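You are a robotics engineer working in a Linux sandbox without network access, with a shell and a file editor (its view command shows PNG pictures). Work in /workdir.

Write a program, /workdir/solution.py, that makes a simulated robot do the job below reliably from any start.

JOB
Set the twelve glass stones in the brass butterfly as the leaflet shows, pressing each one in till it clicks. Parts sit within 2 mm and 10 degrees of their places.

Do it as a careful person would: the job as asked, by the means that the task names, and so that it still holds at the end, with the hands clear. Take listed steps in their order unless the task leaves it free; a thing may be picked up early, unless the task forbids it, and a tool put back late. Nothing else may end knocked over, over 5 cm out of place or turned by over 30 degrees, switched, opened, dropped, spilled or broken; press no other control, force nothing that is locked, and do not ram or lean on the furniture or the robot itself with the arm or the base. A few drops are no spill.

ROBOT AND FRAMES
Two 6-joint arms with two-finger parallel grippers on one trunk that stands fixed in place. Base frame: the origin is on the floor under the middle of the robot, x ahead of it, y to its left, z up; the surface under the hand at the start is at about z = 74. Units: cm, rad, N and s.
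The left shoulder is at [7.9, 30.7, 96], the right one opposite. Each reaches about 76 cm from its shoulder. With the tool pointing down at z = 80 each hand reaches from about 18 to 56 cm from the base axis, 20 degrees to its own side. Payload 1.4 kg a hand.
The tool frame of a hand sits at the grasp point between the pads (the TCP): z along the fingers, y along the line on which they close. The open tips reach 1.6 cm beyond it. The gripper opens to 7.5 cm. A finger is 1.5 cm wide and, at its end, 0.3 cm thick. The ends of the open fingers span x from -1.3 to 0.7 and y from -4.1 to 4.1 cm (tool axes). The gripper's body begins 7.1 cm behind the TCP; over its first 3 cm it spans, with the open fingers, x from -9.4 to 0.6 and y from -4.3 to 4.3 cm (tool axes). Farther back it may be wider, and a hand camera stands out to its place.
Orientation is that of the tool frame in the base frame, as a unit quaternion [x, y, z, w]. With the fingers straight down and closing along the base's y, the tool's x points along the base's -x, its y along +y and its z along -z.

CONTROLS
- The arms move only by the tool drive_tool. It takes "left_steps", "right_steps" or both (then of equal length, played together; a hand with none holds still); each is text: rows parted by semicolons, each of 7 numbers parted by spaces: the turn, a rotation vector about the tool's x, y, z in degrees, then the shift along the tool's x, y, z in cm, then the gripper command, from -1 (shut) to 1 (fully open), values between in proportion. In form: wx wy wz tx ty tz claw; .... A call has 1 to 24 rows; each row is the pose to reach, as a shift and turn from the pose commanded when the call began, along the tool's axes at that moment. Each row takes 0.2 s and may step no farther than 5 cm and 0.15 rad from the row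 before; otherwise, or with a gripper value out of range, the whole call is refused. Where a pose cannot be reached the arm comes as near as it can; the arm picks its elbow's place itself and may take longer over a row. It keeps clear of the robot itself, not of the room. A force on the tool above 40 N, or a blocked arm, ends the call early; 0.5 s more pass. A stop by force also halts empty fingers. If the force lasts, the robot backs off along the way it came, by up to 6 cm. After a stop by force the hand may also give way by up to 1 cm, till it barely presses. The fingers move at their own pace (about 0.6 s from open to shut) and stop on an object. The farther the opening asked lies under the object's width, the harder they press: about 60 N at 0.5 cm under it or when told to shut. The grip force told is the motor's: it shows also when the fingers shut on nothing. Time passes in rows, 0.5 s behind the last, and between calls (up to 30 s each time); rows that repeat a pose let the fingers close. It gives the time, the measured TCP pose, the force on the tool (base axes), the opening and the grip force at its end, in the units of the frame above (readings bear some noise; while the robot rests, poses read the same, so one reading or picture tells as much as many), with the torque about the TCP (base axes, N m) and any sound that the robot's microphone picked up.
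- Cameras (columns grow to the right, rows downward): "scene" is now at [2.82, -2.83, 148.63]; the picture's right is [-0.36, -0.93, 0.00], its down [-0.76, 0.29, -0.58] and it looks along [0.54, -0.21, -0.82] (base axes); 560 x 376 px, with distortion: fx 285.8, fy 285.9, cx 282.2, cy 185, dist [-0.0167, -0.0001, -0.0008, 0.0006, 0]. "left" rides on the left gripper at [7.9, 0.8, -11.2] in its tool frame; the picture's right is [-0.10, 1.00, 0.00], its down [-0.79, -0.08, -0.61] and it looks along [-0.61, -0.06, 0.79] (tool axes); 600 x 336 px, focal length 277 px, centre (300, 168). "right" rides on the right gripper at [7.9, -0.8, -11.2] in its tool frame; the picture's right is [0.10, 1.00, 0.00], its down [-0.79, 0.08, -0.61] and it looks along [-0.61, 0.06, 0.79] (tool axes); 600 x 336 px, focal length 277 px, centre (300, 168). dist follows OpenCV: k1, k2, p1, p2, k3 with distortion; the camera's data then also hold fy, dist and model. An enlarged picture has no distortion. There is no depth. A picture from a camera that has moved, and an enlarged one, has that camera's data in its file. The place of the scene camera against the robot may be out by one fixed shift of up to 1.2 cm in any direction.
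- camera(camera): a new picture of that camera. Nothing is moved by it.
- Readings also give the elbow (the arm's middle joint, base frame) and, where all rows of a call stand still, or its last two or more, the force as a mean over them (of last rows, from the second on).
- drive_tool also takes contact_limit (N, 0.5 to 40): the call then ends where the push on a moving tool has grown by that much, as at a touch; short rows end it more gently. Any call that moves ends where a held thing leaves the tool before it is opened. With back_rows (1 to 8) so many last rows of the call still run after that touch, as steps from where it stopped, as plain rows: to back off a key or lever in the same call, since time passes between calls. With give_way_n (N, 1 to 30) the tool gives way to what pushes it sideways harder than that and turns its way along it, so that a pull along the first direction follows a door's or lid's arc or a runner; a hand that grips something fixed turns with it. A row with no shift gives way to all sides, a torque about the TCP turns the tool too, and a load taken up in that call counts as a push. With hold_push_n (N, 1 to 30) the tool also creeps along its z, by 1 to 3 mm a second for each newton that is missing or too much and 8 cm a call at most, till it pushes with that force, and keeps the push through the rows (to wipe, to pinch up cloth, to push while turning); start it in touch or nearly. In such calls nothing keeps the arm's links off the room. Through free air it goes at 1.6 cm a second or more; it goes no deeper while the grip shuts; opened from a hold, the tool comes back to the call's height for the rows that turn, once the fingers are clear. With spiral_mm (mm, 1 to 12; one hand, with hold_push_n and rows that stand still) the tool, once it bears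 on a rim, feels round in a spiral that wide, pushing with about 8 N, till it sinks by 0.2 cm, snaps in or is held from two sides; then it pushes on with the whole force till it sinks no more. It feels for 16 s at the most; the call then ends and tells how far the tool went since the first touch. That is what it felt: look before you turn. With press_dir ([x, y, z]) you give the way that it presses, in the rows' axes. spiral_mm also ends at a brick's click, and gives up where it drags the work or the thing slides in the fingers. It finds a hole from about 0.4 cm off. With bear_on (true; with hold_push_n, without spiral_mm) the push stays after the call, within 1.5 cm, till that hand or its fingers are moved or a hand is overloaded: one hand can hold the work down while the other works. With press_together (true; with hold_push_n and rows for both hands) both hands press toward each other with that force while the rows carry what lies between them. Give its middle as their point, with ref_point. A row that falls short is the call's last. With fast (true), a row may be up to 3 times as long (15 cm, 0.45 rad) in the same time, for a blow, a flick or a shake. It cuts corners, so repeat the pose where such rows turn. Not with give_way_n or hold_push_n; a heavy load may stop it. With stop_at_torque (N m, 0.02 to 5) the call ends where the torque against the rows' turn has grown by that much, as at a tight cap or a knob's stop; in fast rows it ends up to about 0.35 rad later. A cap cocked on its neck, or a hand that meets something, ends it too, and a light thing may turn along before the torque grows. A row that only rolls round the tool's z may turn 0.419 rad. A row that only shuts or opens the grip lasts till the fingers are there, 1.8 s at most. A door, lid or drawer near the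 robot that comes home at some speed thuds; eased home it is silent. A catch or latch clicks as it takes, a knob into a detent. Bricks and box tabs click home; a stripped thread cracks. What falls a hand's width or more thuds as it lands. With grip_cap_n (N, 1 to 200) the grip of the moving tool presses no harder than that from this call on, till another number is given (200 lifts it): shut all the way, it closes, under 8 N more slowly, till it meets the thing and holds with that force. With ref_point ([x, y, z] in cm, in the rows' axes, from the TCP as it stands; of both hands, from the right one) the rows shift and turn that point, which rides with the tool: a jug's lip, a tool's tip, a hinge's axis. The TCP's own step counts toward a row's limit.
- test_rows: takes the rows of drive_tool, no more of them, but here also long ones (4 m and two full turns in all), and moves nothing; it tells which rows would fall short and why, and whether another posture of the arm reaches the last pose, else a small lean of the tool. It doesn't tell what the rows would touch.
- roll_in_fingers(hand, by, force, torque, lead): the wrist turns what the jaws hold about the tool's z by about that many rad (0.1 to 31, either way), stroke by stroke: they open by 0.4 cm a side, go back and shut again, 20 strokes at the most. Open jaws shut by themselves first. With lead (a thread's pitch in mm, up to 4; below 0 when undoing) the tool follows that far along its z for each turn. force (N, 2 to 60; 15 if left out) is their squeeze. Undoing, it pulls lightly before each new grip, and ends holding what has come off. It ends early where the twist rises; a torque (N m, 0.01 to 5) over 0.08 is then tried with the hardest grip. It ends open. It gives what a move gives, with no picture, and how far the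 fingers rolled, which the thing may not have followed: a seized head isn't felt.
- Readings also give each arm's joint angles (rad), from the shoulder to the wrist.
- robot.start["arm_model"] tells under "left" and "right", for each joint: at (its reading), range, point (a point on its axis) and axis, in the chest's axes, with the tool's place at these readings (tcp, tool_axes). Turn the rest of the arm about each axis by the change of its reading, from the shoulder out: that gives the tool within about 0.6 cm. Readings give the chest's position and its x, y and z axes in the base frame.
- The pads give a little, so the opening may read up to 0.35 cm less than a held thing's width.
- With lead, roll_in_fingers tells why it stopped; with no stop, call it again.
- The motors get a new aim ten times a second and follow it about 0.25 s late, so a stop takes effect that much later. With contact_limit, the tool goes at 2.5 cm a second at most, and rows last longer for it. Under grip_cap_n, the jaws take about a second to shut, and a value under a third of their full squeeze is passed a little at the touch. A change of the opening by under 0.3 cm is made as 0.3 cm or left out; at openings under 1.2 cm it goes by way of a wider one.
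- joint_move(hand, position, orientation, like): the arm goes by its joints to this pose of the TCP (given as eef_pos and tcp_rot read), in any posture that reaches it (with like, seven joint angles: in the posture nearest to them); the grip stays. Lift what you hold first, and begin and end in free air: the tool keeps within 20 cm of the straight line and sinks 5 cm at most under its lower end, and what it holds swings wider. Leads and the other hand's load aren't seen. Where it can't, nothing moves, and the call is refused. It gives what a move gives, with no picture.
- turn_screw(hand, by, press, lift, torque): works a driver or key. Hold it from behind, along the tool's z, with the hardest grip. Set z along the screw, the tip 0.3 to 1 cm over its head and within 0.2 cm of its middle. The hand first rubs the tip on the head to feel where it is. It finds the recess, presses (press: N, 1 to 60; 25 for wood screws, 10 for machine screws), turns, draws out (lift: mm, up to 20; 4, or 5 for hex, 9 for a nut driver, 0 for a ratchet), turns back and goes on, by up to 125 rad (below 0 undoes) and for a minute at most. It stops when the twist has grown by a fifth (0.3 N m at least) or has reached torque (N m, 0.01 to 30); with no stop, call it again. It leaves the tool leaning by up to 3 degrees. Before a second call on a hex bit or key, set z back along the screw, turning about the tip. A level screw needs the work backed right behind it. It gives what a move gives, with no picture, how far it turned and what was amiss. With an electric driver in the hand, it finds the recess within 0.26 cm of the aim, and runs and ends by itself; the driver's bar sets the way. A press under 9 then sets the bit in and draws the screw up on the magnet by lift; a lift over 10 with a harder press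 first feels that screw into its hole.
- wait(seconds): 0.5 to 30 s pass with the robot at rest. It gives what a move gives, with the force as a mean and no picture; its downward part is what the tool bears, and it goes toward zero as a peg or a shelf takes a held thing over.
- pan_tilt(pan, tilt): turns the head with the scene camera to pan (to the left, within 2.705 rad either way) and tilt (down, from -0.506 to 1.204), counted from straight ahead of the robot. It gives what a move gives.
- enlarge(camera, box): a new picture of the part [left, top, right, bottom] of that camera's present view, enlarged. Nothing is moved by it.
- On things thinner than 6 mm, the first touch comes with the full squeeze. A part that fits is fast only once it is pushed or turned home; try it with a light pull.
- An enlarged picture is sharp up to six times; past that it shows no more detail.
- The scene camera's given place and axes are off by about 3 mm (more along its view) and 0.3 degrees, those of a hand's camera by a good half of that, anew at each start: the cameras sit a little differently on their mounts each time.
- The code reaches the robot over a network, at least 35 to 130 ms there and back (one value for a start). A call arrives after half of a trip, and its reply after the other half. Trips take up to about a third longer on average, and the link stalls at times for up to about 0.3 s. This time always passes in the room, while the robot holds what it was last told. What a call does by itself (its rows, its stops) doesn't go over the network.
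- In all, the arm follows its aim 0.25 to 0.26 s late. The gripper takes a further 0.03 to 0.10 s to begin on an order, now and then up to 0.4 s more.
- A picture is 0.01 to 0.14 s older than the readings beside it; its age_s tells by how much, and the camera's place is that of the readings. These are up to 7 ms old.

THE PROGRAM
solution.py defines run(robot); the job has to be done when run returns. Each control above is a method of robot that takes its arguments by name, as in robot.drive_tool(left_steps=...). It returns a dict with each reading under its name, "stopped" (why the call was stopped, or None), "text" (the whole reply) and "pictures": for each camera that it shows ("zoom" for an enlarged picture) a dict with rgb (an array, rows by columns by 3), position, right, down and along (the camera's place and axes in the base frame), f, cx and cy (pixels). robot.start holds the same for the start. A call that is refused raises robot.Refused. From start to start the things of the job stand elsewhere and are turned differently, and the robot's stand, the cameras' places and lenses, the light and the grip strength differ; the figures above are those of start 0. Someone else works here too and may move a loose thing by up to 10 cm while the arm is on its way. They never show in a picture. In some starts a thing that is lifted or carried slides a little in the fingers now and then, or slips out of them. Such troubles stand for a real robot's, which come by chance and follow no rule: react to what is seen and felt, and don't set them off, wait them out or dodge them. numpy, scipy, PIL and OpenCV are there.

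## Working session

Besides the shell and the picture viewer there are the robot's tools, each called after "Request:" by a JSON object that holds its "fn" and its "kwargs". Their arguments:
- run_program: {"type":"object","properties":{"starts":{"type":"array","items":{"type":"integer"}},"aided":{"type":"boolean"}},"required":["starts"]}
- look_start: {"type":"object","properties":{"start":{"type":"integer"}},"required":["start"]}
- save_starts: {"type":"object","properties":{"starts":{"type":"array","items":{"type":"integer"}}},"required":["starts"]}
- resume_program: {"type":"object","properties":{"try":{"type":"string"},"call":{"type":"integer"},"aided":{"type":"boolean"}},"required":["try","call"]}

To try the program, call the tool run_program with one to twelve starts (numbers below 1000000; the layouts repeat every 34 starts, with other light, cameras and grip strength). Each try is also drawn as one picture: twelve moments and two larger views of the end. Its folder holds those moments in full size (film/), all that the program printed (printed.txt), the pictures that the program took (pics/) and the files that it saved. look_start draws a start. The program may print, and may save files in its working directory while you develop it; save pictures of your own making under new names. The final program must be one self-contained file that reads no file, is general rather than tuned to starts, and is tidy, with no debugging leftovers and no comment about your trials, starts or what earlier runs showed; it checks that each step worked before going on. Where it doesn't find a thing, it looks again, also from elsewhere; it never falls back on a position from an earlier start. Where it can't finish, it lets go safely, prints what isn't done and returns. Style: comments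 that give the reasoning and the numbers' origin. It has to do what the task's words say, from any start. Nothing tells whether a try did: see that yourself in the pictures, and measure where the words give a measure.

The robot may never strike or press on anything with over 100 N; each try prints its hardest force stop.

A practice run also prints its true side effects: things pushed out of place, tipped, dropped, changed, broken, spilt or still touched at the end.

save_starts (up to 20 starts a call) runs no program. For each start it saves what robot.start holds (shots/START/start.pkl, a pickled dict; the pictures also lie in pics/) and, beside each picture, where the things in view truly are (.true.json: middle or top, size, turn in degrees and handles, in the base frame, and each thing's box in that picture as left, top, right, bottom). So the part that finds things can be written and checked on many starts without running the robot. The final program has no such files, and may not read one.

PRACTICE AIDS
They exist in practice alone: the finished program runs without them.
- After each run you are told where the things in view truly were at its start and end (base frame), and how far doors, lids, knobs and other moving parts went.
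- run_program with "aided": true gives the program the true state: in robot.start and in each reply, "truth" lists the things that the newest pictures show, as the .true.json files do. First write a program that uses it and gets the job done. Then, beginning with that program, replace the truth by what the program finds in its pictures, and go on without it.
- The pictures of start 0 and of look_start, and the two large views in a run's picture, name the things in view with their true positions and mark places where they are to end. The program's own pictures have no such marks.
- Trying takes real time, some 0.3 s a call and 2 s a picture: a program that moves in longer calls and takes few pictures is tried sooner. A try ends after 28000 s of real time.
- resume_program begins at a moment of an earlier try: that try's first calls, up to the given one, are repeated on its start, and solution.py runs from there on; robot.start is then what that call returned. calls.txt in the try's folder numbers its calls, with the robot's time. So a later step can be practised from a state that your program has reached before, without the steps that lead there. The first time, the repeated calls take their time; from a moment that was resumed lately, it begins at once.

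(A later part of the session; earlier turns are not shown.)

```bash
cd /workdir && ls && wc -l src/*.py && cat src/60_job.py
```

```text
dev
fin.sh
mk.sh
mont.py
pics
runs
shots
solution.py
src
start0
v
   138 src/10_shapes.py
   209 src/20_views.py
   204 src/30_stones.py
    30 src/35_fingers.py
   182 src/36_chart.py
   290 src/40_arm.py
   239 src/50_bench.py
   623 src/60_job.py
  1915 total


# ---------------------------------------------------------------- taking and putting down stones

GIRDLE = Z * .56          # the middle of a stone's upright sides
LEANS = np.arange(-36, 53, 4) * DEG   # beyond these the gripper's body or its camera meets the table
PLAY = 1.1                # how much wider than a stone the fingers are opened
SURE = .17                # a misread stone gets a certainty of up to 0.13, a rightly read one mostly 0.2 to 0.5
# Plans are ranked by costs on one scale: 1 is a slight drawback, 4 the work of putting a stone down again.


def grip_pose(lean, height):
    """The tool closing along y, its pads centred over the origin and their lowest point at this height.

    The part of a pad that gets down to the stone moves along the finger's end as the hand leans.
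    """
    R = hand_turn(0, lean)
    middle = np.array([np.interp(lean / DEG, [-35, -20, 0, 45], [-.9, -.55, .05, .6]), 0, TIP[2]])
    lowest = min((R @ TIP)[2], (R @ (TIP - 1.2 * X))[2])
    return Pose(R, [-(R @ middle)[0], 0, height - lowest])


def tilt_of(R):
    return np.arccos(np.clip(R[2, 2], -1, 1)) / DEG


def unrest(shape, held, lean):
    """The work left when a stone is let go at this lean: none upright, one turn on its side, two on its crown.

    Up to about 40 degrees its weight lies over its foot, so that it drops upright.
    """
    R = hand_turn(0, lean) @ held.R
    height = -((shape.corners - MIDDLE) @ R[2]).min()
    return (np.interp(tilt_of(R), [0, 15, 28, 45, 90, 102, 125, 180], [0, .3, 2, 8, 10, 12, 18, 20])
            + 2 * height + 1.5 * (lean - 15 * DEG) ** 2)


class Hands(Bench):
    """Taking a stone in the way that leaves the least work, and putting it down."""

    def __init__(self, robot):
        super().__init__(robot)
        self.load = None                # (arm, stone, its pose in the tool's frame) while one is held
        self.reserved = np.zeros(CELLS.shape[:2], np.uint8)   # ground on which nothing may be put down
        self.chosen, self.failures = None, []   # the tool pose being tried, and those that led to trouble

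    def distance(self, arm, point):
        return norm((point - arm.base)[:2])

    def bearing(self, arm, point):
        return np.arctan2(point[1] - arm.base[1], point[0] - arm.base[0])

    def arm_for(self, point):
        """The right arm, unless the point is beyond its upright reach of 56 cm and nearer to the left."""
        right, left = self.arms
        return right if self.distance(right, point) < max(56, self.distance(left, point) + 2) else left

    def first_allowed(self, arm, options):
        """Of options (cost, tool pose, ...) the cheapest that the robot agrees to go to."""
        def cost(option):   # what has gone wrong once is not simply repeated
            return option[0] + 2 * sum(norm(option[1].p - old.p) < 2.5 and angle(option[1], old) < .5
                                       for old in self.failures)

        for option in sorted((option for option in options if option[0] < np.inf), key=cost)[:40]:
            if self.can_go(arm, option[1]):
                self.chosen = option[1]
                return option
        return None

    # -- looking at a stone

    def hover(self, arm, stone, views):
        """Bring the camera to 16 cm from the stone, on another side than in views; False if there is no way."""
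        relief, fingers, options = self.relief(stone), hand_points(5, 5), []
        for turn, lean, height in itertools.product(np.arange(-105, 106, 15) * DEG, LEANS[::2], (3.5, 6)):
            R = hand_turn(self.bearing(arm, stone.middle) + turn, lean)
            pose = Pose(R, stone.middle + Z * height - R @ (TIP + Z - X))
            sameness = sum(ramp(norm(pose(arm.camera.p) - view.pose.p), 12, 0) for view in views)
            options.append((arm.effort(pose) + relief.cost(pose.moved(-Z), fingers) + height / 3 + 5 * sameness, pose))
        option = self.first_allowed(arm, options)
        if option:
            self.go(arm, option[1], 5)
        return option is not None

    def identify(self, stone, view):
        """The certainty and pose of a loose stone; one that is already set must not pass for it."""
        certainty, pose = stone.shape.identify(view, stone.middle, 1.5)
        return -1 if any(norm(pose.p - self.seat(bezel)) < 1 for bezel in self.done) else certainty, pose

    def study(self, arm, stone):
        """The stone's pose, from up to four sides if the first leave doubt; None if this arm gets no view.

        Bare ground gets a certainty of about -0.3; the more views there have been, the more is asked of the best.
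        """
        views, best = [], (-1, None)
        while best[0] < SURE and len(views) < 4 and self.hover(arm, stone, views):
            views.append(arm.look(stone.middle, 3.2))
            best = max(best, self.identify(stone, views[-1]), key=lambda reading: reading[0])
            if best[0] < (-.2, -.05, 0, .03)[len(views) - 1]:
                self.misses.append(stone.middle)
                raise Trouble(f'the {stone.shape.kind} stone is not where it was seen')
        return best[1]

    def see_held(self, arm, shape, held, view, benefit):
        """The stone's pose in the fingers and its score; it differs from held only for so much benefit."""
        view = copy.copy(view)
        view.pose = arm.mount @ arm.camera
        shown = np.abs(held(shape.points)[:, 1]) < arm.width / 2 - .08   # the pads hide the rest
        fits = [shape.fit(view, held, (), None, shown)]
        fits.append(shape.fit(view, held, (.3, .2, .12, .08, .06, .06), firm(.05, .3), shown))
        # Between the pads it can have slid along them and turned about the line on which they close.
        chance, slid = np.random.default_rng(0), []
        for _ in range(40):
            pose = held.turned(Y * chance.normal(0, .22), held(MIDDLE)).moved(chance.normal(0, [.25, .02, .25]))
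            slid.append(shape.fit(view, pose, (.25, .15, .1, .07, .06), firm([.04, .1, .04], [.3, .05, .3]), shown))
        ranks = [fits[0][1] + benefit, fits[1][1]] + [score - .2 for _, score in slid]
        return (fits + slid)[np.argmax(ranks)]

    # -- planning

    def seating(self, arm, shape, held, places, relief):
        """The cost of setting a stone that is held like this, and the best of its places on the butterfly."""
        width = shape.width(held.R[1])
        fingers, best = hand_points(width, width + PLAY), (np.inf, None)
        if held.inv(fingers)[:, 2].min() < RIM + .08:   # the fingers would land on the rim first
            return best
        for place in places:
            pose = self.fly @ place @ held.inv
            cost = 1.5 * arm.effort(pose)
            if cost < best[0]:
                best = min(best, (cost + relief.cost(pose.moved(.15 * Z), fingers), place), key=lambda way: way[0])
        return best

    def places(self, bezel):
        """All poses that a stone may have in this bezel."""
        kind, seat = BEZELS[bezel]
        return [twin.moved(seat) for twin in self.shapes[kind].twins]

    def grasps(self, arm, stone, pose, bezel):
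        """All ways to take the stone, as (cost, tool pose, opening, stone in the tool), with the work they leave."""
        shape, relief = stone.shape, self.relief(stone)
        error = relief.error(pose(np.r_[shape.points, shape.corners]))
        tilt, leaves, options = tilt_of(pose.R), {}, []
        axes = [(side, 0) for side in shape.sides] + [(Z, 1), (-Z, 1)]
        if len(shape.plan) < 16:   # an angular stone may offer only its corners, which hold less well
            axes += [(corner, 3) for corner in unit(lifted(shape.plan, 0))]
        for axis, penalty in axes:
            closing = pose.R @ axis
            if abs(closing[2]) > np.sin(32 * DEG):   # the pads would slide off such faces
                continue
            # The fingers close level and turn the stone's faces square to them.
            level = unit(closing * [1, 1, 0])
            squared = pose.turned(np.cross(closing, level) * 1.03, pose(GIRDLE))
            up = Z if 55 < tilt < 125 or axis[2] else squared.R[:, 2] * np.sign(squared.R[2, 2])
            up = unit(up - (up @ level) * level)
            frame = Pose(np.stack([np.cross(level, up), level, up], 1), pose(MIDDLE if axis[2] else GIRDLE))
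            width = shape.width(axis)
            opening = max(width, 2 * np.abs((pose(shape.corners) - frame.p) @ level).max()) + PLAY
            fingers = hand_points(width, opening)
            # Taken by its ends, the long stone turns more easily in the pads, and the oval can shoot out like a pip.
            penalty += 25 * closing[2] ** 2 + {'black': .5, 'purple': 3.5}.get(shape.kind, 0) * (width > 2)
            slant = np.arcsin(frame.R[2, 0])
            # An upright stone is taken high enough to clear the rim; others are taken round their middle.
            for lean, shallow in itertools.product(LEANS, (0, .17)):
                tool = frame @ grip_pose(lean - slant, shallow - .35 * (tilt > 55))
                cost = penalty + 6 * shallow + arm.effort(tool)
                if cost < np.inf:
                    cost += relief.cost(tool.moved(-error * Z), fingers)
                if cost < np.inf:
                    held = tool.inv @ squared
                    key = tuple(np.round(np.r_[held.R[:, 2], held(MIDDLE), width], 2))
                    if key not in leaves:
                        leaves[key] = 4 + 2 * stone.moves + min(unrest(shape, held, other) for other in LEANS)
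                        if bezel is not None:
                            setting = self.seating(arm, shape, held, self.places(bezel), relief)[0]
                            leaves[key] = min(leaves[key], setting)
                    options.append((cost + leaves[key], tool, opening, held))
        return options

    def resting_places(self, arm, stone, then):
        """Free spots on the table or the board, within easy reach of this arm and of the arm then.

        Best is 40 cm from the arm, 32 cm or more out from the robot's front, with 5 cm free all round.
        """
        taken = paint(self.reserved.copy(), self.outline(self.fly), 1)
        for other in self.loose:
            if other is not stone:
                paint(taken, other.middle[:2] + polygon(16, 1, 1) * other.shape.radius, 1)
        spots = []
        for ground, height in ((self.chart.table & ~self.chart.board, 0), (self.chart.board, BOARD)):
            room = cv2.distanceTransform(np.pad(ground & ~taken, 1), cv2.DIST_L2, 5)[1:-1, 1:-1] / FINE
            grid = np.s_[::2 * FINE, ::2 * FINE]
            for place, free in zip(CELLS[grid][room[grid] > 2.5], room[grid][room[grid] > 2.5]):
                spot = np.r_[place, self.level + height]
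                cost = (abs(self.distance(arm, spot) - 40) / 6 + max(0, self.distance(then, spot) - 48) / 2
                        + max(0, 32 - spot[0]) / 4 + max(0, 5 - free) + norm(spot - arm.pose.p) / 30)
                spots.append((cost, spot))
        chosen = []
        for cost, spot in sorted(spots, key=lambda spot: spot[0]):
            if len(chosen) < 12 and all(norm(spot - other) > 3.5 for _, other in chosen):
                chosen.append((cost, spot))
        return chosen

    # -- acting

    def pick(self, arm, stone, bezel):
        """Take the stone; False if this arm has no way to."""
        shape = stone.shape
        self.take_up(arm)
        pose = self.study(arm, stone)
        if pose is None:
            return False
        for _ in range(3):
            stone.middle = pose(MIDDLE)
            option = self.first_allowed(arm, self.grasps(arm, stone, pose, bezel))
            if not option:
                return False
            _, tool, opening, held = option
            note('  grasp cost %.1f lean %.0f q' % (option[0], -np.arcsin(tool.R[2, 0]) / DEG), arm.solve(tool)[0], 'width %.1f' % shape.width(held.R[1]))
            # A second look from just above the grasp leaves little to the arm's errors.
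            rise = pose(shape.corners)[:, 2].max() + .8 - tool([TIP, TIP - 1.2 * X])[:, 2].min()
            above = arm.off_body(tool.moved(Z * rise))
            self.go(arm, above, opening)
            arm.settle(above, within=(.3, .15, .3), tries=2)
            view = arm.look(stone.middle, 3.2)
            again, score = shape.refit(view, pose)
            note('  again', again(MIDDLE) - pose(MIDDLE), 'tilt %.0f score %.2f colour %.2f' % (tilt_of(again.R), score, shape.colour(view, again)))
            if score > .6 and angle(again, pose) < 12 * DEG:
                break
            # Either the stone has been moved, or this view is a poor one: seen flat, a facet mirrors the table.
            certainty, fresh = self.identify(stone, view)
            if certainty < SURE:
                if score < .4 and shape.colour(view, again, lenient=True) < .25:
                    raise Trouble(f'the {shape.kind} stone is no longer where it was seen')
                again = again if score > .4 and angle(again, pose) < 12 * DEG else pose
                break
            again = min((fresh @ twin for twin in shape.twins), key=lambda twin: angle(twin, pose))
            if angle(again, pose) < 12 * DEG:
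                break
            pose = fresh
        else:
            raise Trouble(f'the views of the {shape.kind} stone disagree')
        if len(shape.twins) < 16:   # a round stone's heading matters too little to follow it
            tool = tool.turned(Z * rotvec(again.R @ pose.R.T)[2], pose(GIRDLE))
        # Distance comes only from apparent size, so along the line of sight the two views have equal say.
        shift, ray = again(GIRDLE) - pose(GIRDLE), unit(pose(GIRDLE) - view.pose.p)
        tool = tool.moved(shift - (shift @ ray) * ray / 2 + stone.low * Z)
        arm.line(tool, .4)
        arm.settle(arm.off_body(tool))
        held = arm.pose.inv @ tool @ held
        held.p[1] -= held(MIDDLE)[1]   # the closing fingers centre it
        arm.grip(0)
        note('  width %.2f' % arm.width, arm.pose(TIP) - tool(TIP))
        # The pads give, so the opening reads up to 0.35 cm less than the stone's width.
        if not -.45 < arm.width - shape.width(held.R[1]) < .2:
            raise Trouble(f'the fingers did not take the {shape.kind} stone squarely')
        self.load, stone.taken = (arm, stone, held), tool
        arm.line(arm.pose.moved(Z * 2.5))
        self.check_load(arm.look((arm.pose @ held)(MIDDLE), 3), -1)
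        stone.low = np.clip(stone.low + .8 * tool.R[2] @ (self.load[2](MIDDLE) - held(MIDDLE)), -.2, .4)
        return True

    def check_load(self, view, benefit):
        """Make sure that the stone is still held, and see where it now sits in the fingers."""
< truncated lines 286-376 >
...elf.fly @ place).moved(Z * 1.2) @ self.load[2].inv
            if attempt:
                arm.line(above, .5)
            else:
                note('  seating cost %.1f lean %.0f q' % (cost, -np.arcsin(above.R[2, 0]) / DEG), arm.solve(above)[0])
                self.go(arm, above)
            views = [arm.look(), arm.look(self.seat(bezel) + Z, 4)]
            self.check_load(views[1], .25)
            seat, held = self.sight(arm, bezel, views) @ place, self.load[2]
            arm.clicked = False
            try:
                self.work_in(bezel, seat)
                self.press(arm, seat @ held.inv, held.p, self.attempts[bezel])
            finally:
                # Whatever else happens, a stone that has clicked must not be lifted again.
                if arm.clicked:
                    self.done.add(bezel)
                    self.loose.remove(stone)
                    self.load = None
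            note('  attempt', attempt, 'clicked', arm.clicked)
            if arm.clicked:
                self.release(arm)
                return True
        raise Trouble(f'the {shape.kind} stone does not click in')

    def work_in(self, bezel, seat):
        """Bring the stone into its bezel as one does by hand: one corner first, against the wall, then flat.

        The bezel leaves 0.05 cm of play and the arm errs by up to 0.15. Tilted by 0.2 rad and held back by
        0.25 cm, the corner surely lands inside; the forces are low enough not to drag the butterfly far.
        """
        arm, stone, held = self.load
        shape, relief = stone.shape, self.relief(stone)
        normals = side_normals(shape.plan)
        outward = unit(normals + np.roll(normals, 1, 0))
        slope, drift = .15 if shape.kind == 'black' else .2, 0 * Z   # the long stone rises enough with less

        def at(tilt, back, up):
            """The tool's pose with the stone tilted and held back by these shares, and its corner so high."""
            tilted = seat.turned(np.cross(Z, way) * slope * tilt, seat(corner))
            return tilted.moved(Z * up - way * doubt * back + drift * tilt) @ held.inv

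        # Drawing the stone towards the shoulder works best; other ways are for want of room, or after failures.
        for turn in np.roll([180, 160, 200, 270, 180, 90, 0], -self.attempts[bezel]) * DEG:
            k = np.argmax(lifted(outward, 0) @ seat.R.T @ rot(Z * (arm.q[0] + turn)) @ X)
            way, corner = seat.R @ np.r_[outward[k], 0], np.r_[shape.plan[k], 0]
            # The flatter the camera's view, the greater the doubt along it.
            doubt = .25 + .2 * ramp(abs(way @ (seat @ held.inv @ arm.camera).R[:, 2]), .75, .95)
            if arm.effort(at(1, 1, .4)) + relief.cost(at(1, 1, .6), hand_points(arm.width, arm.width)) < 6:
                break
        else:
            slope = 0
        note('   lead %.0f slope %.2f doubt %.2f' % ((np.arctan2(way[1], way[0]) - arm.q[0]) / DEG % 360, slope, doubt))
        # Tilting moves the wrist by 4 cm, over which the arm's error can change by 1 cm: hence another sight.
        arm.line(at(1, 1, 1.1), .4)
        drift = self.sight(arm, bezel, [arm.look(), arm.look(seat.p, 4)])(BEZELS[bezel][1]) - seat.p
        note('   drift', drift)
        arm.line(at(1, 1, RIM + .15), .3)
        arm.settle(at(1, 1, RIM + .15), held(corner), (.12, .06, .12), 4)
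        # 1.5 N against each of the corner's walls overcome the stone's and the wrist's friction.
        push = way * (2 if self.attempts[bezel] else 1.5) / (outward[k] @ normals[k])
        # Down past the rim, onto the floor, into the corner, a wriggle to seat it there, and then flat.
        path = [(at(1, 1, up), 0 * Z) for up in (RIM + .1, RIM, RIM - .1)]
        path += [(at(1, 1, .15), -force * Z) for force in (.7, 1.4)]
        path += [(at(1, 1 - share, .15), share * push - 1.5 * Z) for share in (.3, .6, 1)]
        path += [(at(1, 0, .15), rot(Z * turn * DEG) @ push - 1.5 * Z) for turn in (30, 60, 30, -30, -60, -30, 0)]
        path += [(at(1 - share, 0, .15 * (1 - share)), (1 - share / 3) * push - 1.5 * (1 + share) * Z)
                 for share in (.2, .4, .6, .8, 1, 1)]
        path += [(at(0, 0, 0), -3 * Z)] * 2
        arm.follow([arm.pushing(pose, force, held.p) for pose, force in path])
        self.attempts[bezel] += 1
        note('   worked', arm.pose(held.p) - seat.p)
        if (arm.pose(held.p) - seat.p)[2] > 1.05:   # on the rim it would stand 0.3 cm high, on a stone 1.4
            raise Trouble(f'something lies in the bezel of the {shape.kind} stone')

    def press(self, arm, tool, point, attempts):
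        """Press ever harder till the stone clicks: push fits take up to 25 N, and the robot stops at 40.

        A stone that withstands 22 N most likely sits on the rim, so more is used only after two fresh starts.
        """
        for force in (10, 16, 22, 27, 31)[:3 + (attempts - 1) // 2]:
            if not arm.clicked and norm(arm.reply[arm.side + '_force']) < 32:
                aim = arm.pushing(tool, -force * Z, point)
                arm.ease_to(aim + arm.SLACK * np.tanh((aim - arm.q) / .02))
                note('   press', force, arm.clicked, arm.reply[arm.side + '_force'], arm.pose(point) - tool(point))
        arm.ease_to(arm.q)

    def set_stone(self, bezel):
        """One step towards a stone in this bezel; True once it is there."""
        if bezel in self.done or not self.bring_near():
            return bezel in self.done
        kind, seat = BEZELS[bezel][0], self.seat(bezel)
        if not any(stone.shape.kind == kind for stone in self.loose):
            self.search(kind)
        stone = min((stone for stone in self.loose if stone.shape.kind == kind), default=None,
                    key=lambda stone: norm(stone.middle - seat) - 100 * stone.moves)
        if not stone:
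            self.misses.clear()
            raise Trouble(f'no {kind} stone is to be seen')
        # Other stones must leave 1.8 cm for the fingers, and more if that was not enough.
        for other in self.loose:
            if other is not stone and norm((other.middle - seat)[:2]) < (
                    other.shape.radius + stone.shape.radius + 1.8 + 2 * max(0, stone.moves - 1)):
                note(' clearing', other.shape.kind)
                self.move(other)
                return False
        self.move(stone, bezel)
        return bezel in self.done

    # -- moving the butterfly

    def span(self, fly):
        """How far the farthest empty bezel lies from the arm that is nearer to it."""
        seats = fly([seat for bezel, (_, seat) in enumerate(BEZELS) if bezel not in self.done])
        return np.min([norm((seats - arm.base)[:, :2]) for arm in self.arms], 0).max()

    def sweep(self, target):
        """The ground that the butterfly passes over on its way to target."""
        swept = np.zeros_like(self.reserved)
        for share in np.linspace(0, 1, 8):
            paint(swept, self.outline(between(self.fly, target, share)), 1)
        return swept

    def in_the_way(self, target):
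        """The loose stones that it would push along; those that lie on it ride with it."""
        new = self.sweep(target) & ~cv2.dilate(self.sweep(self.fly), disc(.4))
        room = cv2.distanceTransform(1 - new, cv2.DIST_L2, 5) / FINE
        return [stone for stone in self.loose if read_chart(room, stone.middle) < stone.shape.radius + .6]

    def bring_near(self):
        """Draw a far butterfly nearer: beyond 60 cm the hand has to lean by over 30 degrees to get there.

        True if it may stay where it is. The more often this has been tried, the more it takes to try again.
        """
        enough = 60.5 + 1.5 * self.drags
        if self.span(self.fly) < enough:
            return True
        blocked = cv2.dilate(self.chart.board | self.chart.things | 1 - self.chart.top, disc(.8))
        options = [(self.span(self.fly), self.fly)]
        for x, y, turn in itertools.product(np.arange(-14, 1), np.arange(-12, 13), (-15, 0, 15)):
            target = self.fly.turned(Z * turn * DEG, self.fly.p).moved([x, y, 0])
            cost = max(56, self.span(target)) + .15 * np.hypot(x, y) + .02 * abs(turn)
            way = (self.outline(between(self.fly, target, share)) for share in (1, .7, .4))
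            if cost < options[0][0] and not any(read_chart(blocked, outline).any() for outline in way):
                options.append((cost, target))
        options = sorted(options, key=lambda option: option[0])[:60]
        _, target = min(options, key=lambda option: option[0] + .3 * len(self.in_the_way(option[1])))
        note('span %.1f -> %.1f' % (self.span(self.fly), self.span(target)), target.p - self.fly.p, 'turn %.0f' % (rotvec(target.R @ self.fly.R.T)[2] / DEG), [s.shape.kind for s in self.in_the_way(target)])
        if self.span(self.fly) < self.span(target) + 2:   # too little gain for the trouble
            return True
        self.reserved, self.drags = self.sweep(target), self.drags + 1
        try:
            for stone in self.in_the_way(target):
                self.move(stone)
        finally:
            self.reserved[:] = 0
        self.home = self.home or self.fly
        self.drag(target)
        return False

    def put_back(self):
        """A butterfly that was drawn nearer ends where it lay, well within the 5 cm and 30 degrees allowed."""
        note('off home', self.home and self.fly.p - self.home.p)
        if self.home is None or (norm(self.fly.p - self.home.p) < 3.5 and angle(self.fly, self.home) < 20 * DEG):
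            return True
        self.drag(self.home)
        return False

    def drag(self, target):
        """Slide the butterfly to target, holding it by the outer walls of a bezel."""
        relief, options = self.relief(), []
        for arm, (bezel, (kind, seat)) in itertools.product(self.arms, enumerate(BEZELS)):
            for side, lean in itertools.product(self.shapes[kind].sides, np.array([10, 20, 30]) * DEG):
                grip = Pose(np.stack([np.cross(side, Z), side, Z], 1), seat) @ grip_pose(lean, 0)
                width = self.shapes[kind].width(side) + 2 * (GAP + WALL)
                # A wide bezel near the middle holds the butterfly best against turning.
                cost = (arm.effort(self.fly @ grip) + arm.effort(target @ grip) + norm(seat) / 10 - width / 3
                        + 2 * (kind == 'purple') + (arm is not self.arms[0]))
                if cost < np.inf:
                    cost += relief.cost((self.fly @ grip).moved(.2 * Z), hand_points(width + .8, width + PLAY)) / 2
                options.append((cost, arm, bezel, grip, width))
        cost, arm, bezel, grip, width = min(options, key=lambda option: option[0])
        note(' drag by', BEZELS[bezel][0], arm.side, 'cost %.1f' % cost)
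        if cost == np.inf:
            raise Trouble('no bezel can be taken hold of')
        self.take_up(arm)
        self.go(arm, (self.fly @ grip).moved(2.2 * Z), width + PLAY)
        tool = self.sight(arm, bezel, [arm.look(), arm.look(self.seat(bezel), 4)]) @ grip
        arm.line(tool.moved(.5 * Z), .4)
        arm.settle(tool.moved(.5 * Z))
        # The wall is only 0.3 cm high, so the fingertips bear lightly on the plate while they close.
        arm.follow([arm.pushing(tool.moved(Z * up), -force * Z, TIP)
                    for up, force in ((.3, 0), (.1, 0), (0, 1), (0, 2), (0, 2))])
        arm.grip(width - .5)
        note('  width %.2f of %.2f' % (arm.width, width))
        if abs(arm.width - width) < .35:
            goal = (target @ grip).moved(Z * (tool.p[2] - (target @ grip).p[2]))
            count = int(max(norm(goal.p - tool.p) / .3, angle(goal, tool) / .02)) + 2   # 1.5 cm a second
            force = -1.5 * Z
            arm.follow([arm.pushing(between(tool, goal, share), force, TIP) for share in np.linspace(0, 1, count)])
            # The soft joints trail by 0.7 cm a newton, and the brass takes some 5 N to slide.
            for _ in range(5):
                lag = (goal.p - arm.pose.p) * [1, 1, 0]
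                note('  lag', lag, force)
                if norm(lag) > .8:
                    force = force + unit(lag) * min(1.5, norm(lag))
                    arm.ease_to(arm.pushing(goal, force, TIP))
        self.release(arm)
        self.survey()   # this shows how far it has got; the caller drags again if need be

    # -- the whole

    def let_go(self):
        """After trouble: put down what is held, and lift the hands off whatever they touch."""
        if self.load and self.load[0].width > 1:
            self.put_down()
        self.load = None
        for arm in self.arms:
            if arm.pose.p[2] < self.level + 5:
                self.release(arm)

    def persist(self, step, patience):
        """Repeat step till it says that it is done, looking afresh after each of so many troubles."""
        troubles = 0
        for _ in range(patience + 10):   # ten are for stones that are turned over or moved out of the way
            try:
                self.chosen = None
                if self.stale:
                    self.let_go()
                    self.survey()
                    self.stale = False
                if step():
                    return True
            except (Trouble, self.robot.Refused) as trouble:
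                print(f'Looking afresh: {trouble}.')
                self.stale, troubles, self.troubles = True, troubles + 1, self.troubles + 1
                self.failures += [self.chosen] if self.chosen else []
                if troubles == patience:
                    break
                if troubles == 4:   # so many in a row may lie with what the arms have learnt
                    for arm in self.arms:
                        arm.calibrated = False
        return False

    def review(self):
        """Clear the hands away and look over the table; False if the butterfly cannot be seen."""
        self.stale = True
        return self.persist(lambda: True, 3)

    def run(self):
        if not self.review():
            print('Not done: the butterfly was not found, so no stone is set.')
            return
        for _ in range(2):   # the second round is for what the look after the first finds amiss
            for bezel in range(len(BEZELS)):
                note('== bezel', bezel, BEZELS[bezel][0])
                if bezel not in self.done and self.troubles < 40:   # beyond that, going on only risks harm
                    self.persist(functools.partial(self.set_stone, bezel), 8)
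            if not self.review() or len(self.done) == len(BEZELS):
                break
        if not self.persist(self.put_back, 4):
            print('Not done: the butterfly is not back in its place.')
            self.review()
        missing = [kind for bezel, (kind, _) in enumerate(BEZELS) if bezel not in self.done]
        print(f'Not done: stones not set: {", ".join(missing)}.' if missing else 'All twelve stones are set.')


def run(robot):
    Job(robot).run()
```

```bash
cd /workdir && cat src/36_chart.py
```

```text
# ---------------------------------------------------------------- seeing the table as a whole

FINE = 6   # cells a cm; the smallest stone is then 8 cells wide
# The chart covers what the hands can reach on the table before the robot.
CORNER = np.array([12, -58])
CELLS = CORNER + np.stack(np.meshgrid(np.arange(70 * FINE), np.arange(104 * FINE), indexing='ij'), -1) / FINE
BOARD, BOARD_TOP = .8, (35.5, 11)   # the bead board's thickness, and the even patch that its top makes in a chart


def disc(radius):
    """A round brush for the chart."""
    side = 2 * int(radius * FINE) + 1
    return cv2.getStructuringElement(cv2.MORPH_ELLIPSE, (side, side))


def paint(chart, outline, value):
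    cv2.fillPoly(chart, [np.int32((outline[:, 1::-1] - CORNER[::-1]) * FINE * 16)], value, cv2.LINE_8, 4)
    return chart


def read_chart(chart, points):
    index = np.clip(np.int32((points[..., :2] - CORNER) * FINE + .5), 0, np.array(chart.shape[:2]) - 1)
    return chart[index[..., 0], index[..., 1]]


def from_above(views, height):
    """The level at this height, each cell taken from the view that shows it best; black where none does."""
    points = np.dstack([CELLS, np.full(CELLS.shape[:2], height)])
    rgb, best = np.zeros(points.shape, np.float32), np.zeros(points.shape[:2])
    for view in views:
        pixels = view.project(points)
        fineness = view.scale(points) * view.holds(pixels, 5)
        better = fineness > best
        rgb[better], best[better] = view.sample(pixels)[better], fineness[better]
    return rgb


class Chart:
    """The table from above: masks of its top, the bare part, the bead board and the other things."""

    def __init__(self, views, level, outline):
        self.level = level
        wings = paint(np.zeros(CELLS.shape[:2], np.uint8), outline, 1)
        rgb = from_above(views, level + BOARD / 2)
        self.find_surfaces(rgb, wings)
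        self.brass = cv2.erode(wings, disc(.7))
        self.bare = self.table | self.board | cv2.dilate(wings, disc(.5))
        # The table's top runs from its near edge to the back of the chart.
        hull = cv2.convexHull(np.float32(np.r_[CELLS[self.bare > 0], CELLS[-1]]))[:, 0]
        self.top = paint(np.zeros_like(wings), hull, 1)
        # Whatever is thicker than a stone with its shadow is another thing, and so is all that hangs on it.
        rest = cv2.morphologyEx(cv2.erode(self.top, disc(1)) & ~self.bare, cv2.MORPH_OPEN, disc(.35))
        labels = cv2.connectedComponents(rest)[1]
        self.things = np.uint8(np.isin(labels, labels[cv2.erode(rest, disc(2.2)) > 0]))
        # Up to 2 cm of a thing's border are only its shadow: as grey as the table, but darker.
        tint = np.log((rgb + 1) / self.grey)
        shade, ground = np.uint8((np.ptp(tint, axis=-1) < .15) & (np.abs(tint[..., 1] + .4) < .5)), self.table
        for _ in range(2 * FINE):
            ground = ground | cv2.dilate(ground, disc(1 / FINE)) & shade
        solid = cv2.morphologyEx(self.things & ~ground, cv2.MORPH_CLOSE, disc(.35))
        # From outside in, a thing is a tray's or box's edge (2 cm high), then as tall as the candles
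        # (7.4 cm). Only the leaflets, which reach to the back, stand taller.
        inside = cv2.distanceTransform(cv2.morphologyEx(solid, cv2.MORPH_OPEN, disc(1.5)), cv2.DIST_L2, 5) / FINE
        self.heights = np.float32(np.interp(inside, [0, .2, 1.3, 1.6], [0, 2, 2, 8]))
        self.heights[(inside > 0) & np.isin(labels, labels[-2 * FINE])] = 30

    def find_surfaces(self, rgb, wings):
        """Table and board are even patches between edges.

        The table is the largest patch that is nearly grey, with others of its colour; paper is brighter.
        The board is both brighter and yellower; where strong light bleaches it, its size gives it away.
        """
        smooth = cv2.GaussianBlur(contrast(cv2.medianBlur(rgb, 5)), (0, 0), 1)
        edge = np.sqrt(sum(dot(g, g) for g in (cv2.Sobel(smooth, -1, *axes) / 8 for axes in ((1, 0), (0, 1)))))
        # Slopes under 0.03 are grain, and what is darker than 70 is the robot or not seen at all.
        even = cv2.morphologyEx(np.uint8((edge < .03) & (rgb.max(-1) > 70)), cv2.MORPH_OPEN, disc(.5))
        _, labels, stats, _ = cv2.connectedComponentsWithStats(even, connectivity=4)
        patches = [(labels == i, np.median(rgb[labels == i], 0)) for i in np.argsort(-stats[1:, -1]) + 1
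                   if stats[i, -1] > 2 * FINE ** 2]
        self.grey = next((colour for _, colour in patches if colour.min() > .75 * colour.max()), np.full(3, 150.))
        table, scraps, board = np.zeros((3, *even.shape), np.uint8)
        for mask, colour in patches:
            red, green, blue = np.log(colour / self.grey)
            area = mask.sum() / FINE ** 2   # cm2; a sheet or a box's flap may be grey too, but is smaller
            box, (length, depth) = cv2.minAreaRect(np.float32(CELLS[mask])), BOARD_TOP
            sized = abs(max(box[1]) - length) < 1 and min(box[1]) < depth + 1 and area > .6 * length * depth
            if sized or (.13 < red - blue < .45 and .08 < green - blue < .3 and red > 0 and area > 150):
                # The robot's own front may hide the board's near part, so it is drawn from its far side.
                a, b = sorted(cv2.boxPoints(box), key=lambda p: p[0])[2:]
                forward = unit(a - b)[::-1] * [1, -1] * np.sign(b[1] - a[1]) * depth
                paint(board, np.array([a, b, b + forward, a + forward]), 1)
            elif abs(red - blue) < .08 and abs(green - blue) < .06 and -.3 < green < .1:
                (table if area > 200 else scraps)[mask] = 1
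        # Scraps count only where the board or the butterfly can have cut them off.
        table |= scraps & (cv2.dilate(board, disc(6)) | cv2.dilate(wings, disc(2)))
        self.table, self.board = cv2.dilate(table, disc(.35)), cv2.dilate(board, disc(.35))

    def blobs(self, views):
        """Places that stand out like a stone, as (strength from 0 to 1, kind, place), the strongest first."""
        rgb = from_above(views, self.level + 1)
        # In strong light pink's red and all of white are cut off at 255, a sixth or so below their due.
        rgb = (rgb + 40 * ramp(rgb, 247, 255)) * self.grey.mean() / self.grey
        weight = self.table + np.float32(1e-3)
        light, cover = (cv2.GaussianBlur(np.float32(a), (0, 0), 4 * FINE) for a in (rgb.min(-1) * weight, weight))
        ground = light / cover   # the bare table's brightness round each cell
        # A stone has bare ground round it, unlike its picture in the leaflet or a figure on the tray.
        room = cv2.filter2D(np.float32(self.bare), -1, disc(4) / disc(4).sum()) > .25
        trust = np.where(self.things, .5, 1) * room * cv2.dilate(self.top, disc(1))
        found = []
        for kind, plan in PLANS.items():
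            like = np.float32(likeness(kind, rgb, self.grey.mean()))
            if kind == 'white':
                # On the table only its brightness tells it from the ground; on brass its lack of colour does.
                like *= np.maximum(ramp(rgb.min(-1) / np.maximum(ground, 1), 1.05, 1.25), self.brass)
            # The colour has to fill the stone's middle and be missing 0.7 cm outside it.
            core, radius = disc(.7 * norm(plan).mean() ** .5), norm(plan).max()
            ring = disc(radius + .7 + 4 / FINE) - np.pad(disc(radius + .7), 4)
            strength = cv2.filter2D(like, -1, core / core.sum()) - 2 * cv2.filter2D(like, -1, ring / ring.sum())
            strength = cv2.GaussianBlur(strength, (0, 0), .25 * FINE)
            peaks = (strength * trust > .2) & (strength == cv2.dilate(strength, disc(1.3)))
            found += [(value, kind, place) for value, place in zip((strength * trust)[peaks], CELLS[peaks])]
        # One place holds one stone. Pale colours and highlights also look white, so white yields to them.
        kept = []
        for blob in sorted(found, key=lambda blob: -blob[0] * (.5 if blob[1] == 'white' else 1)):
            if all(norm(blob[2] - other[2]) > 1.3 for other in kept):
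                kept.append(blob)
        return sorted(kept, key=lambda blob: -blob[0])


def hand_points(closed, opening):
    """Points on the fingers, wherever they are between these widths.

    A finger is a wedge, 1.2 cm wide and 0.3 cm thick at its end, that widens at 45 degrees away from the camera.
    """
    fingers = []
    for back in (0, .4, .8, 1.3, 2, 3, 4.2, 5.6, 7.1):
        for x in np.linspace(TIP[0], -.55 - 1.02 * back, 3 + int(back)):
            fingers += [(x, side * y / 2, TIP[2] - back) for side in (-1, 1)
                        for y in (closed, opening, opening + .6 + .3 * back)]
    return np.array(fingers)


# The gripper's body as the robot's data give it, with the wrist behind it, and the camera as a ball.
# The leans at which the hand meets the table give 1 cm more on the body's far side and 1.8 cm round the lens.
HAND_BODY = np.array([(x, y, z) for x in np.linspace(-10.4, .6, 5) for y in np.linspace(-4.3, 4.3, 5)
                      for z in (-7.1, -10.1, -14, -19)]
                     + [np.array([7.9, 0, -11.2]) + 1.8 * np.array([np.cos(t) * r, 2 * y, np.sin(t) * r])
                        for t in np.arange(0, 6.2, np.pi / 6) for y, r in ((-.7, .85), (0, 1), (.7, .85))])


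class Relief:
    """Heights over the chart: as seen, widened for the doubt about where things stand, and only the sure ones.

    That doubt is 0.55 cm at the fingers; 1.4 cm are kept for the body, whose shape is known less well.
    """

    def __init__(self, known, guessed):
        self.exact = np.maximum(known, guessed)
        self.near, self.wide = cv2.dilate(self.exact, disc(.55)), cv2.dilate(self.exact, disc(1.4))
        self.sure = np.maximum(known, cv2.erode(guessed, disc(1)))

    def cost(self, pose, fingers):
        """What it costs to have the hand here: nothing with room to spare, infinity if it would touch."""
        fingers, body = pose(fingers), pose(HAND_BODY)
        sure, tight, roomy = (fingers[:, 2] - read_chart(chart, fingers)
                              for chart in (self.sure, self.exact, self.near))
        above = self.room(body)
        if sure.min() < .1 or above < .3:
            return np.inf
        return (2 * ramp(roomy.min(), .15, -.1) + ramp(tight.min(), .2, .1) + 3 * np.sum(tight < .1) ** .5
                + ramp(above, 1.5, .3))

    def room(self, points):
        return (points[:, 2] - read_chart(self.wide, points)).min()

    def error(self, points):
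        """How much too high the points of a stone must have been measured, given that it rests on something."""
        most, least = ((points[:, 2] - read_chart(chart, points)).min()
                       for chart in (cv2.erode(self.sure, disc(.55)), self.near))
        return np.clip(np.clip(0, least, most), -1, 1)
```

```bash
cd /workdir && cat src/50_bench.py
```

```text
# ---------------------------------------------------------------- the bench: what is where, and safe moves

class Stone:
    """A loose stone and about where its middle is."""

    def __init__(self, shape, middle):
        self.shape, self.middle = shape, middle
        self.moves = 0      # how often it has been put down
        self.taken = None   # the tool's pose where it was last picked up
        # How much too low it is seen. Black mirrors the ground at its edges, so it looks smaller and farther.
        self.low = .12 * (shape.kind == 'black')


class Bench:
    """Places are kept as the scene camera sees them; each arm learns to go by those."""

    def __init__(self, robot):
        self.robot, self.butterfly = robot, Butterfly()
        self.shapes = {kind: Shape(kind) for kind in PLANS}
        self.arms = [Arm(robot, 'right'), Arm(robot, 'left')]
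        self.level = 74.   # the table's height as the task gives it, till it has been measured
        self.lens = self.fly = self.chart = None   # the scene camera, the butterfly's pose, the table from above
        self.loose, self.done = [], set()          # the stones yet to be set, and the bezels that are filled
        self.misses = []   # places where the hand camera did not find the stone that was seen there

    def outline(self, fly):
        return fly(lifted(self.butterfly.outline, 0))

    def seat(self, bezel):
        return self.fly(BEZELS[bezel][1])

    # -- the scene camera

    def look(self, point=None, half=None):
        box = zoom_box(self.lens, self.lens.pose, point, half)
        return View(self.robot.enlarge(camera='scene', box=box)['pictures']['zoom'])

    def find_butterfly(self, view):
        """The pose of the largest butterfly-shaped patch of brass in the view, or None."""
        # Two cells a cm over all that the arms can reach; a template of 71 holds the 30 cm butterfly however turned.
        grid = np.stack(np.meshgrid(np.arange(15, 90, .5), np.arange(-60, 50, .5), [self.level]), -1)[:, :, 0]
        brass = ramp(brassness(view.sample(view.project(grid))), .35, .55)
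        guesses = []
        for yaw in np.arange(0, 360, 5) * DEG:
            shape = np.zeros((71, 71), np.float32)
            cv2.fillPoly(shape, [np.int32(self.butterfly.outline @ rot(Z * yaw)[:2, :2].T * 2 + 35.5)], 1)
            template = (2 * shape - cv2.dilate(shape, np.ones((7, 7)))) / shape.sum()
            _, best, _, (column, row) = cv2.minMaxLoc(cv2.matchTemplate(brass, template, cv2.TM_CCORR))
            guesses.append((best, Pose(rot(Z * yaw), grid[row + 35, column + 35] + Z * PLATE)))
        best, pose = max(guesses, key=lambda guess: guess[0])
        # Its apparent size gives the table's height the first time; after that the height is kept.
        doubt = firm([.003, .003, .1], [1.5, 1.5, .001 if self.chart else 1.5])
        pose, support = self.butterfly.fit([self.look(pose.p, 13)], pose, (1.2, .8, .5, .3, .2, .15, .15), doubt)
        note('butterfly', round(best, 2), int(support), pose.p, rotvec(pose.R)[2] / DEG)
        # In full view it matches by about 0.65 with some 800 points; less is let pass for stones lying on it.
        return Pose(rot(Z * rotvec(pose.R)[2]), pose.p) if best > .45 and support > 80 else None

    def survey(self):
        """With the arms out of the way, find the butterfly, the free ground and the loose stones."""
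        for arm in self.arms:
            self.park(arm)
        # The first way of the head takes in the table between the arms; the others are for a second look.
        for pan, tilt in ((-.22, 1), (.25, .9), (-.6, .9)):
            if self.lens is None:
                self.robot.pan_tilt(pan=pan, tilt=tilt)
                self.lens = View(self.robot.camera(camera='scene')['pictures']['scene'])
            whole = self.look()
            fly = self.find_butterfly(whole)
            if fly:
                break
            self.lens = None
        else:
            raise Trouble('the butterfly is not to be seen')
        self.fly, self.level = fly, fly.p[2] - PLATE
        # The smallest stone is 5 pixels wide in the whole picture, so the table is gone over in nine enlarged tiles.
        views = [whole] + [self.look(np.array([x, y, self.level]), 12) for x in (26, 43, 61) for y in (-38, -10, 18)]
        self.chart, self.loose = Chart(views, self.level, self.outline(fly)), []
        if self.done:
            view = self.look(fly.p, 13)
            self.done = {bezel for bezel in self.done if not self.is_empty(bezel, view)}
        self.gather(self.chart.blobs(views), self.look, sure=.6)

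    def is_empty(self, bezel, view):
        """Whether brass shows where the top of this bezel's stone should be."""
        kind, seat = BEZELS[bezel]
        points = self.fly(lifted(PLANS[kind] * .5, 1) + seat)
        brass = np.median(brassness(view.sample(view.project(points)[None])))
        note('  bezel', bezel, 'brass %.2f' % brass) if brass > .3 else None
        return brass > .5

    def lacking(self, kind):
        """Whether fewer loose stones of this kind are known than bezels are waiting for."""
        return (sum(other == kind and bezel not in self.done for bezel, (other, _) in enumerate(BEZELS))
                > sum(stone.shape.kind == kind for stone in self.loose))

    def gather(self, blobs, look, sure):
        """Take the best blobs for the stones not yet found; those under sure must stand a close look."""
        for strength, kind, place in blobs:
            middle, shape = np.r_[place, self.level + 1], self.shapes[kind]
            known = [stone.middle for stone in self.loose] + [self.seat(bezel) for bezel in self.done]
            mirage = sum(norm(place - other[:2]) < 1.5 for other in self.misses) > 1
            if self.lacking(kind) and not mirage and all(norm(place - other[:2]) > 1.2 for other in known):
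                # In these coarser pictures stones score 0.56 or more, and other spots hardly ever over 0.5.
                if strength > sure or shape.find(look(middle, 3), middle, .8)[1] > .54:
                    self.loose.append(Stone(shape, middle))
                    note('  stone', kind, place, round(strength, 2))

    def search(self, kind):
        """Look for a missing stone with the hand cameras, first along the strip that the robot's front hides.

        The places are 15 to 18 cm apart, so that the views from 15 cm over the table overlap.
        """
        for x in (27, 42):
            for arm in self.arms:
                for y in (-42, -24, -6):
                    goal = Pose(hand_turn(arm.sign * 80 * DEG, 0), [x, y * arm.sign, self.level + 15])
                    if arm.effort(goal) < np.inf:
                        self.take_up(arm)
                        self.go(arm, goal, 7.5)
                        views = [arm.look()]
                        self.gather(Chart(views, self.level, self.outline(self.fly)).blobs(views), arm.look, sure=1)
                        if not self.lacking(kind):
                            return

    # -- the hand cameras

    def see_butterfly(self, views, pivot=np.zeros(3), rough=False):
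        """The butterfly as this posture of the arm has it, and the support for that.

        A calibrated arm errs by up to 1 cm; before that (rough) by 3 cm and 6 degrees. Its edges repeat
        at such distances, so the fit sets out from five places.
        """
        reaches, doubt, spread = (.7, .45, .28, .2, .12, .08), firm([.01, .01, .05], .5), 1
        if rough:
            reaches, doubt, spread = (2, 1.5, 1, .7, .5, .28, .2, .12, .1), firm(.07, 1.5), 2
        fits = [self.butterfly.fit(views, self.fly.moved(spread * shift), reaches, doubt, pivot)
                for shift in (0 * X, X, -X, Y, -Y)]
        return max(fits, key=lambda fit: fit[1])

    def calibrate(self, arm):
        """Learn the errors of the arm's joints from views of the butterfly, and its camera's from the fingers."""
        sights, views = [], []

        def misses(x):
            # A sight is good to 0.003 rad and 0.15 cm. The errors that the task allows for lie mostly in the
            # wrist (2 to 6 degrees) and in the scene camera's place (up to 1.2 cm).
            arm.offsets, arm.shift = x[:6], x[6:]
            pairs = [(arm.tool(q) @ arm.mount, true) for q, true in sights]
            return np.concatenate([np.r_[rotvec(a.R @ b.R.T) / .003, (a.p - b.p) / .15] for a, b in pairs]
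                                  + [x[:6] / [.012, .012, .012, .04, .04, .04], x[6:] / .7])

        toward = self.fly.p - arm.base
        bearing, out = np.arctan2(toward[1], toward[0]), unit(toward * [1, 1, 0])
        # Five postures that between them move every joint over the range in which it will work.
        postures = (0, 20, 8, 16), (-45, 25, 4, 10), (0, 35, 16, 11), (45, 25, 4, 10), (0, 5, 7, 9)
        for turn, lean, back, height in postures:
            # With the elbow nearly straight the readings err by up to 1.6 cm more than in the working range,
            # so a far butterfly is looked at from farther back, leaning more.
            for less in range(40):
                goal = Pose(hand_turn(bearing + turn * DEG, min(lean + less, 45) * DEG))
                goal.p = self.fly.p - out * (back + less) + Z * height - goal.R[:, 2] * [5, 5, 0]
                q, margin = arm.solve(goal)
                if (margin > .2 and q[2] > 1.1) or (goal.p - arm.base) @ out < 25:
                    break
            goal.p[2] += max(0, 4 - self.relief().room(goal(np.r_[HAND_BODY, hand_points(0, 7.5)])))
            self.go(arm, goal, 7.5)
            view = arm.look()
            seen, support = self.see_butterfly([view], rough=True)
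            view.pose = arm.camera
            views.append(view)
            if support > 120:
                sights.append((arm.q, self.fly @ seen.inv @ arm.pose @ arm.mount))
            arm.mount = see_fingers(views, arm.width).inv
            best = least_squares(misses, np.r_[arm.offsets, arm.shift], loss='soft_l1')
            arm.offsets, arm.shift = best.x[:6], best.x[6:]
        note('calibrated', arm.side, len(sights), (best.x[:6] / DEG).round(1), best.x[6:], arm.mount.p, np.abs(best.fun[:-9]).max().round(1) if sights else '')
        # A sight that disagrees by ten times the usual scatter means that the butterfly was moved meanwhile.
        if len(sights) < 4 or np.abs(best.fun[:-9]).max() > 10:
            arm.offsets, arm.shift = np.zeros(6), np.zeros(3)
            raise Trouble('the hand camera does not find the butterfly where it was')
        arm.calibrated = True

    # -- moving

    def relief(self, without=None):
        """The heights of all that a hand could meet, but for one stone; a loose one may lean 0.5 cm higher."""
        things = self.chart.heights.copy()
        for stone in self.loose:
            paint(things, stone.middle[:2] + polygon(16, 1, 1) * (stone.shape.radius + .2), 0)
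        ground = paint(np.float32(self.chart.board) * BOARD, self.outline(self.fly), PLATE)
        for bezel, (kind, seat) in enumerate(BEZELS):
            paint(ground, self.fly(lifted(grown(PLANS[kind], GAP + WALL), 0) + seat), PLATE + RIM)
            paint(ground, self.fly(lifted(grown(PLANS[kind], -.1), 0) + seat), PLATE + TALL * (bezel in self.done))
        heights = ground
        for stone in self.loose:
            if stone is not without:
                top = read_chart(ground, stone.middle) + TALL + .5
                ring = stone.middle[:2] + polygon(16, 1, 1) * stone.shape.radius
                heights = np.maximum(heights, paint(np.zeros_like(heights), ring, float(top)))
        return Relief(heights + self.level, things + self.level)

    def passage(self, arm, goal):
        """The lowest height at which the arm can swing to goal, so that a stone that slips has not far to fall."""
        if not self.chart:
            return self.level + 18
        relief, points = self.relief(), np.r_[HAND_BODY, hand_points(0, 5), [TIP + .8 * Z]]
        margin = 1.3 if arm.calibrated else 4   # the arm sags by up to 1 cm, and errs by 3 till calibrated
        for height in self.level + np.arange(4, 22, 1.):
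            if all(relief.room(arm.tool(q)(points)) > margin for q in arm.route(goal, height)):
                break
        return height

    def can_go(self, arm, goal):
        """Whether the robot agrees to the whole way there."""
        path = arm.route(goal, self.passage(arm, goal))
        descent = [arm.off_body(between(arm.tool(path[-1]), goal, share)) for share in (.25, .5, .75, 1)]
        return arm.allows(path + [arm.solve(pose)[0] for pose in descent])

    def go(self, arm, goal, opening=None):
        arm.parked = False
        arm.travel(goal, self.passage(arm, goal), opening)

    def park(self, arm):
        """Put the arm out to its side, where it neither hides the table nor meets the other arm."""
        if not arm.parked:
            self.go(arm, Pose(hand_turn(-1.1 * arm.sign, 0), [18, -55 * arm.sign, 98]))
            arm.parked = True

    def take_up(self, arm):
        """Make this the arm that works."""
        for other in self.arms:
            if other is not arm:
                self.park(other)
        if not arm.calibrated:
            if arm.parked:   # the other arm's errors may have crept into the butterfly's place
                self.fly = self.find_butterfly(self.look()) or self.fly
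            self.calibrate(arm)
```

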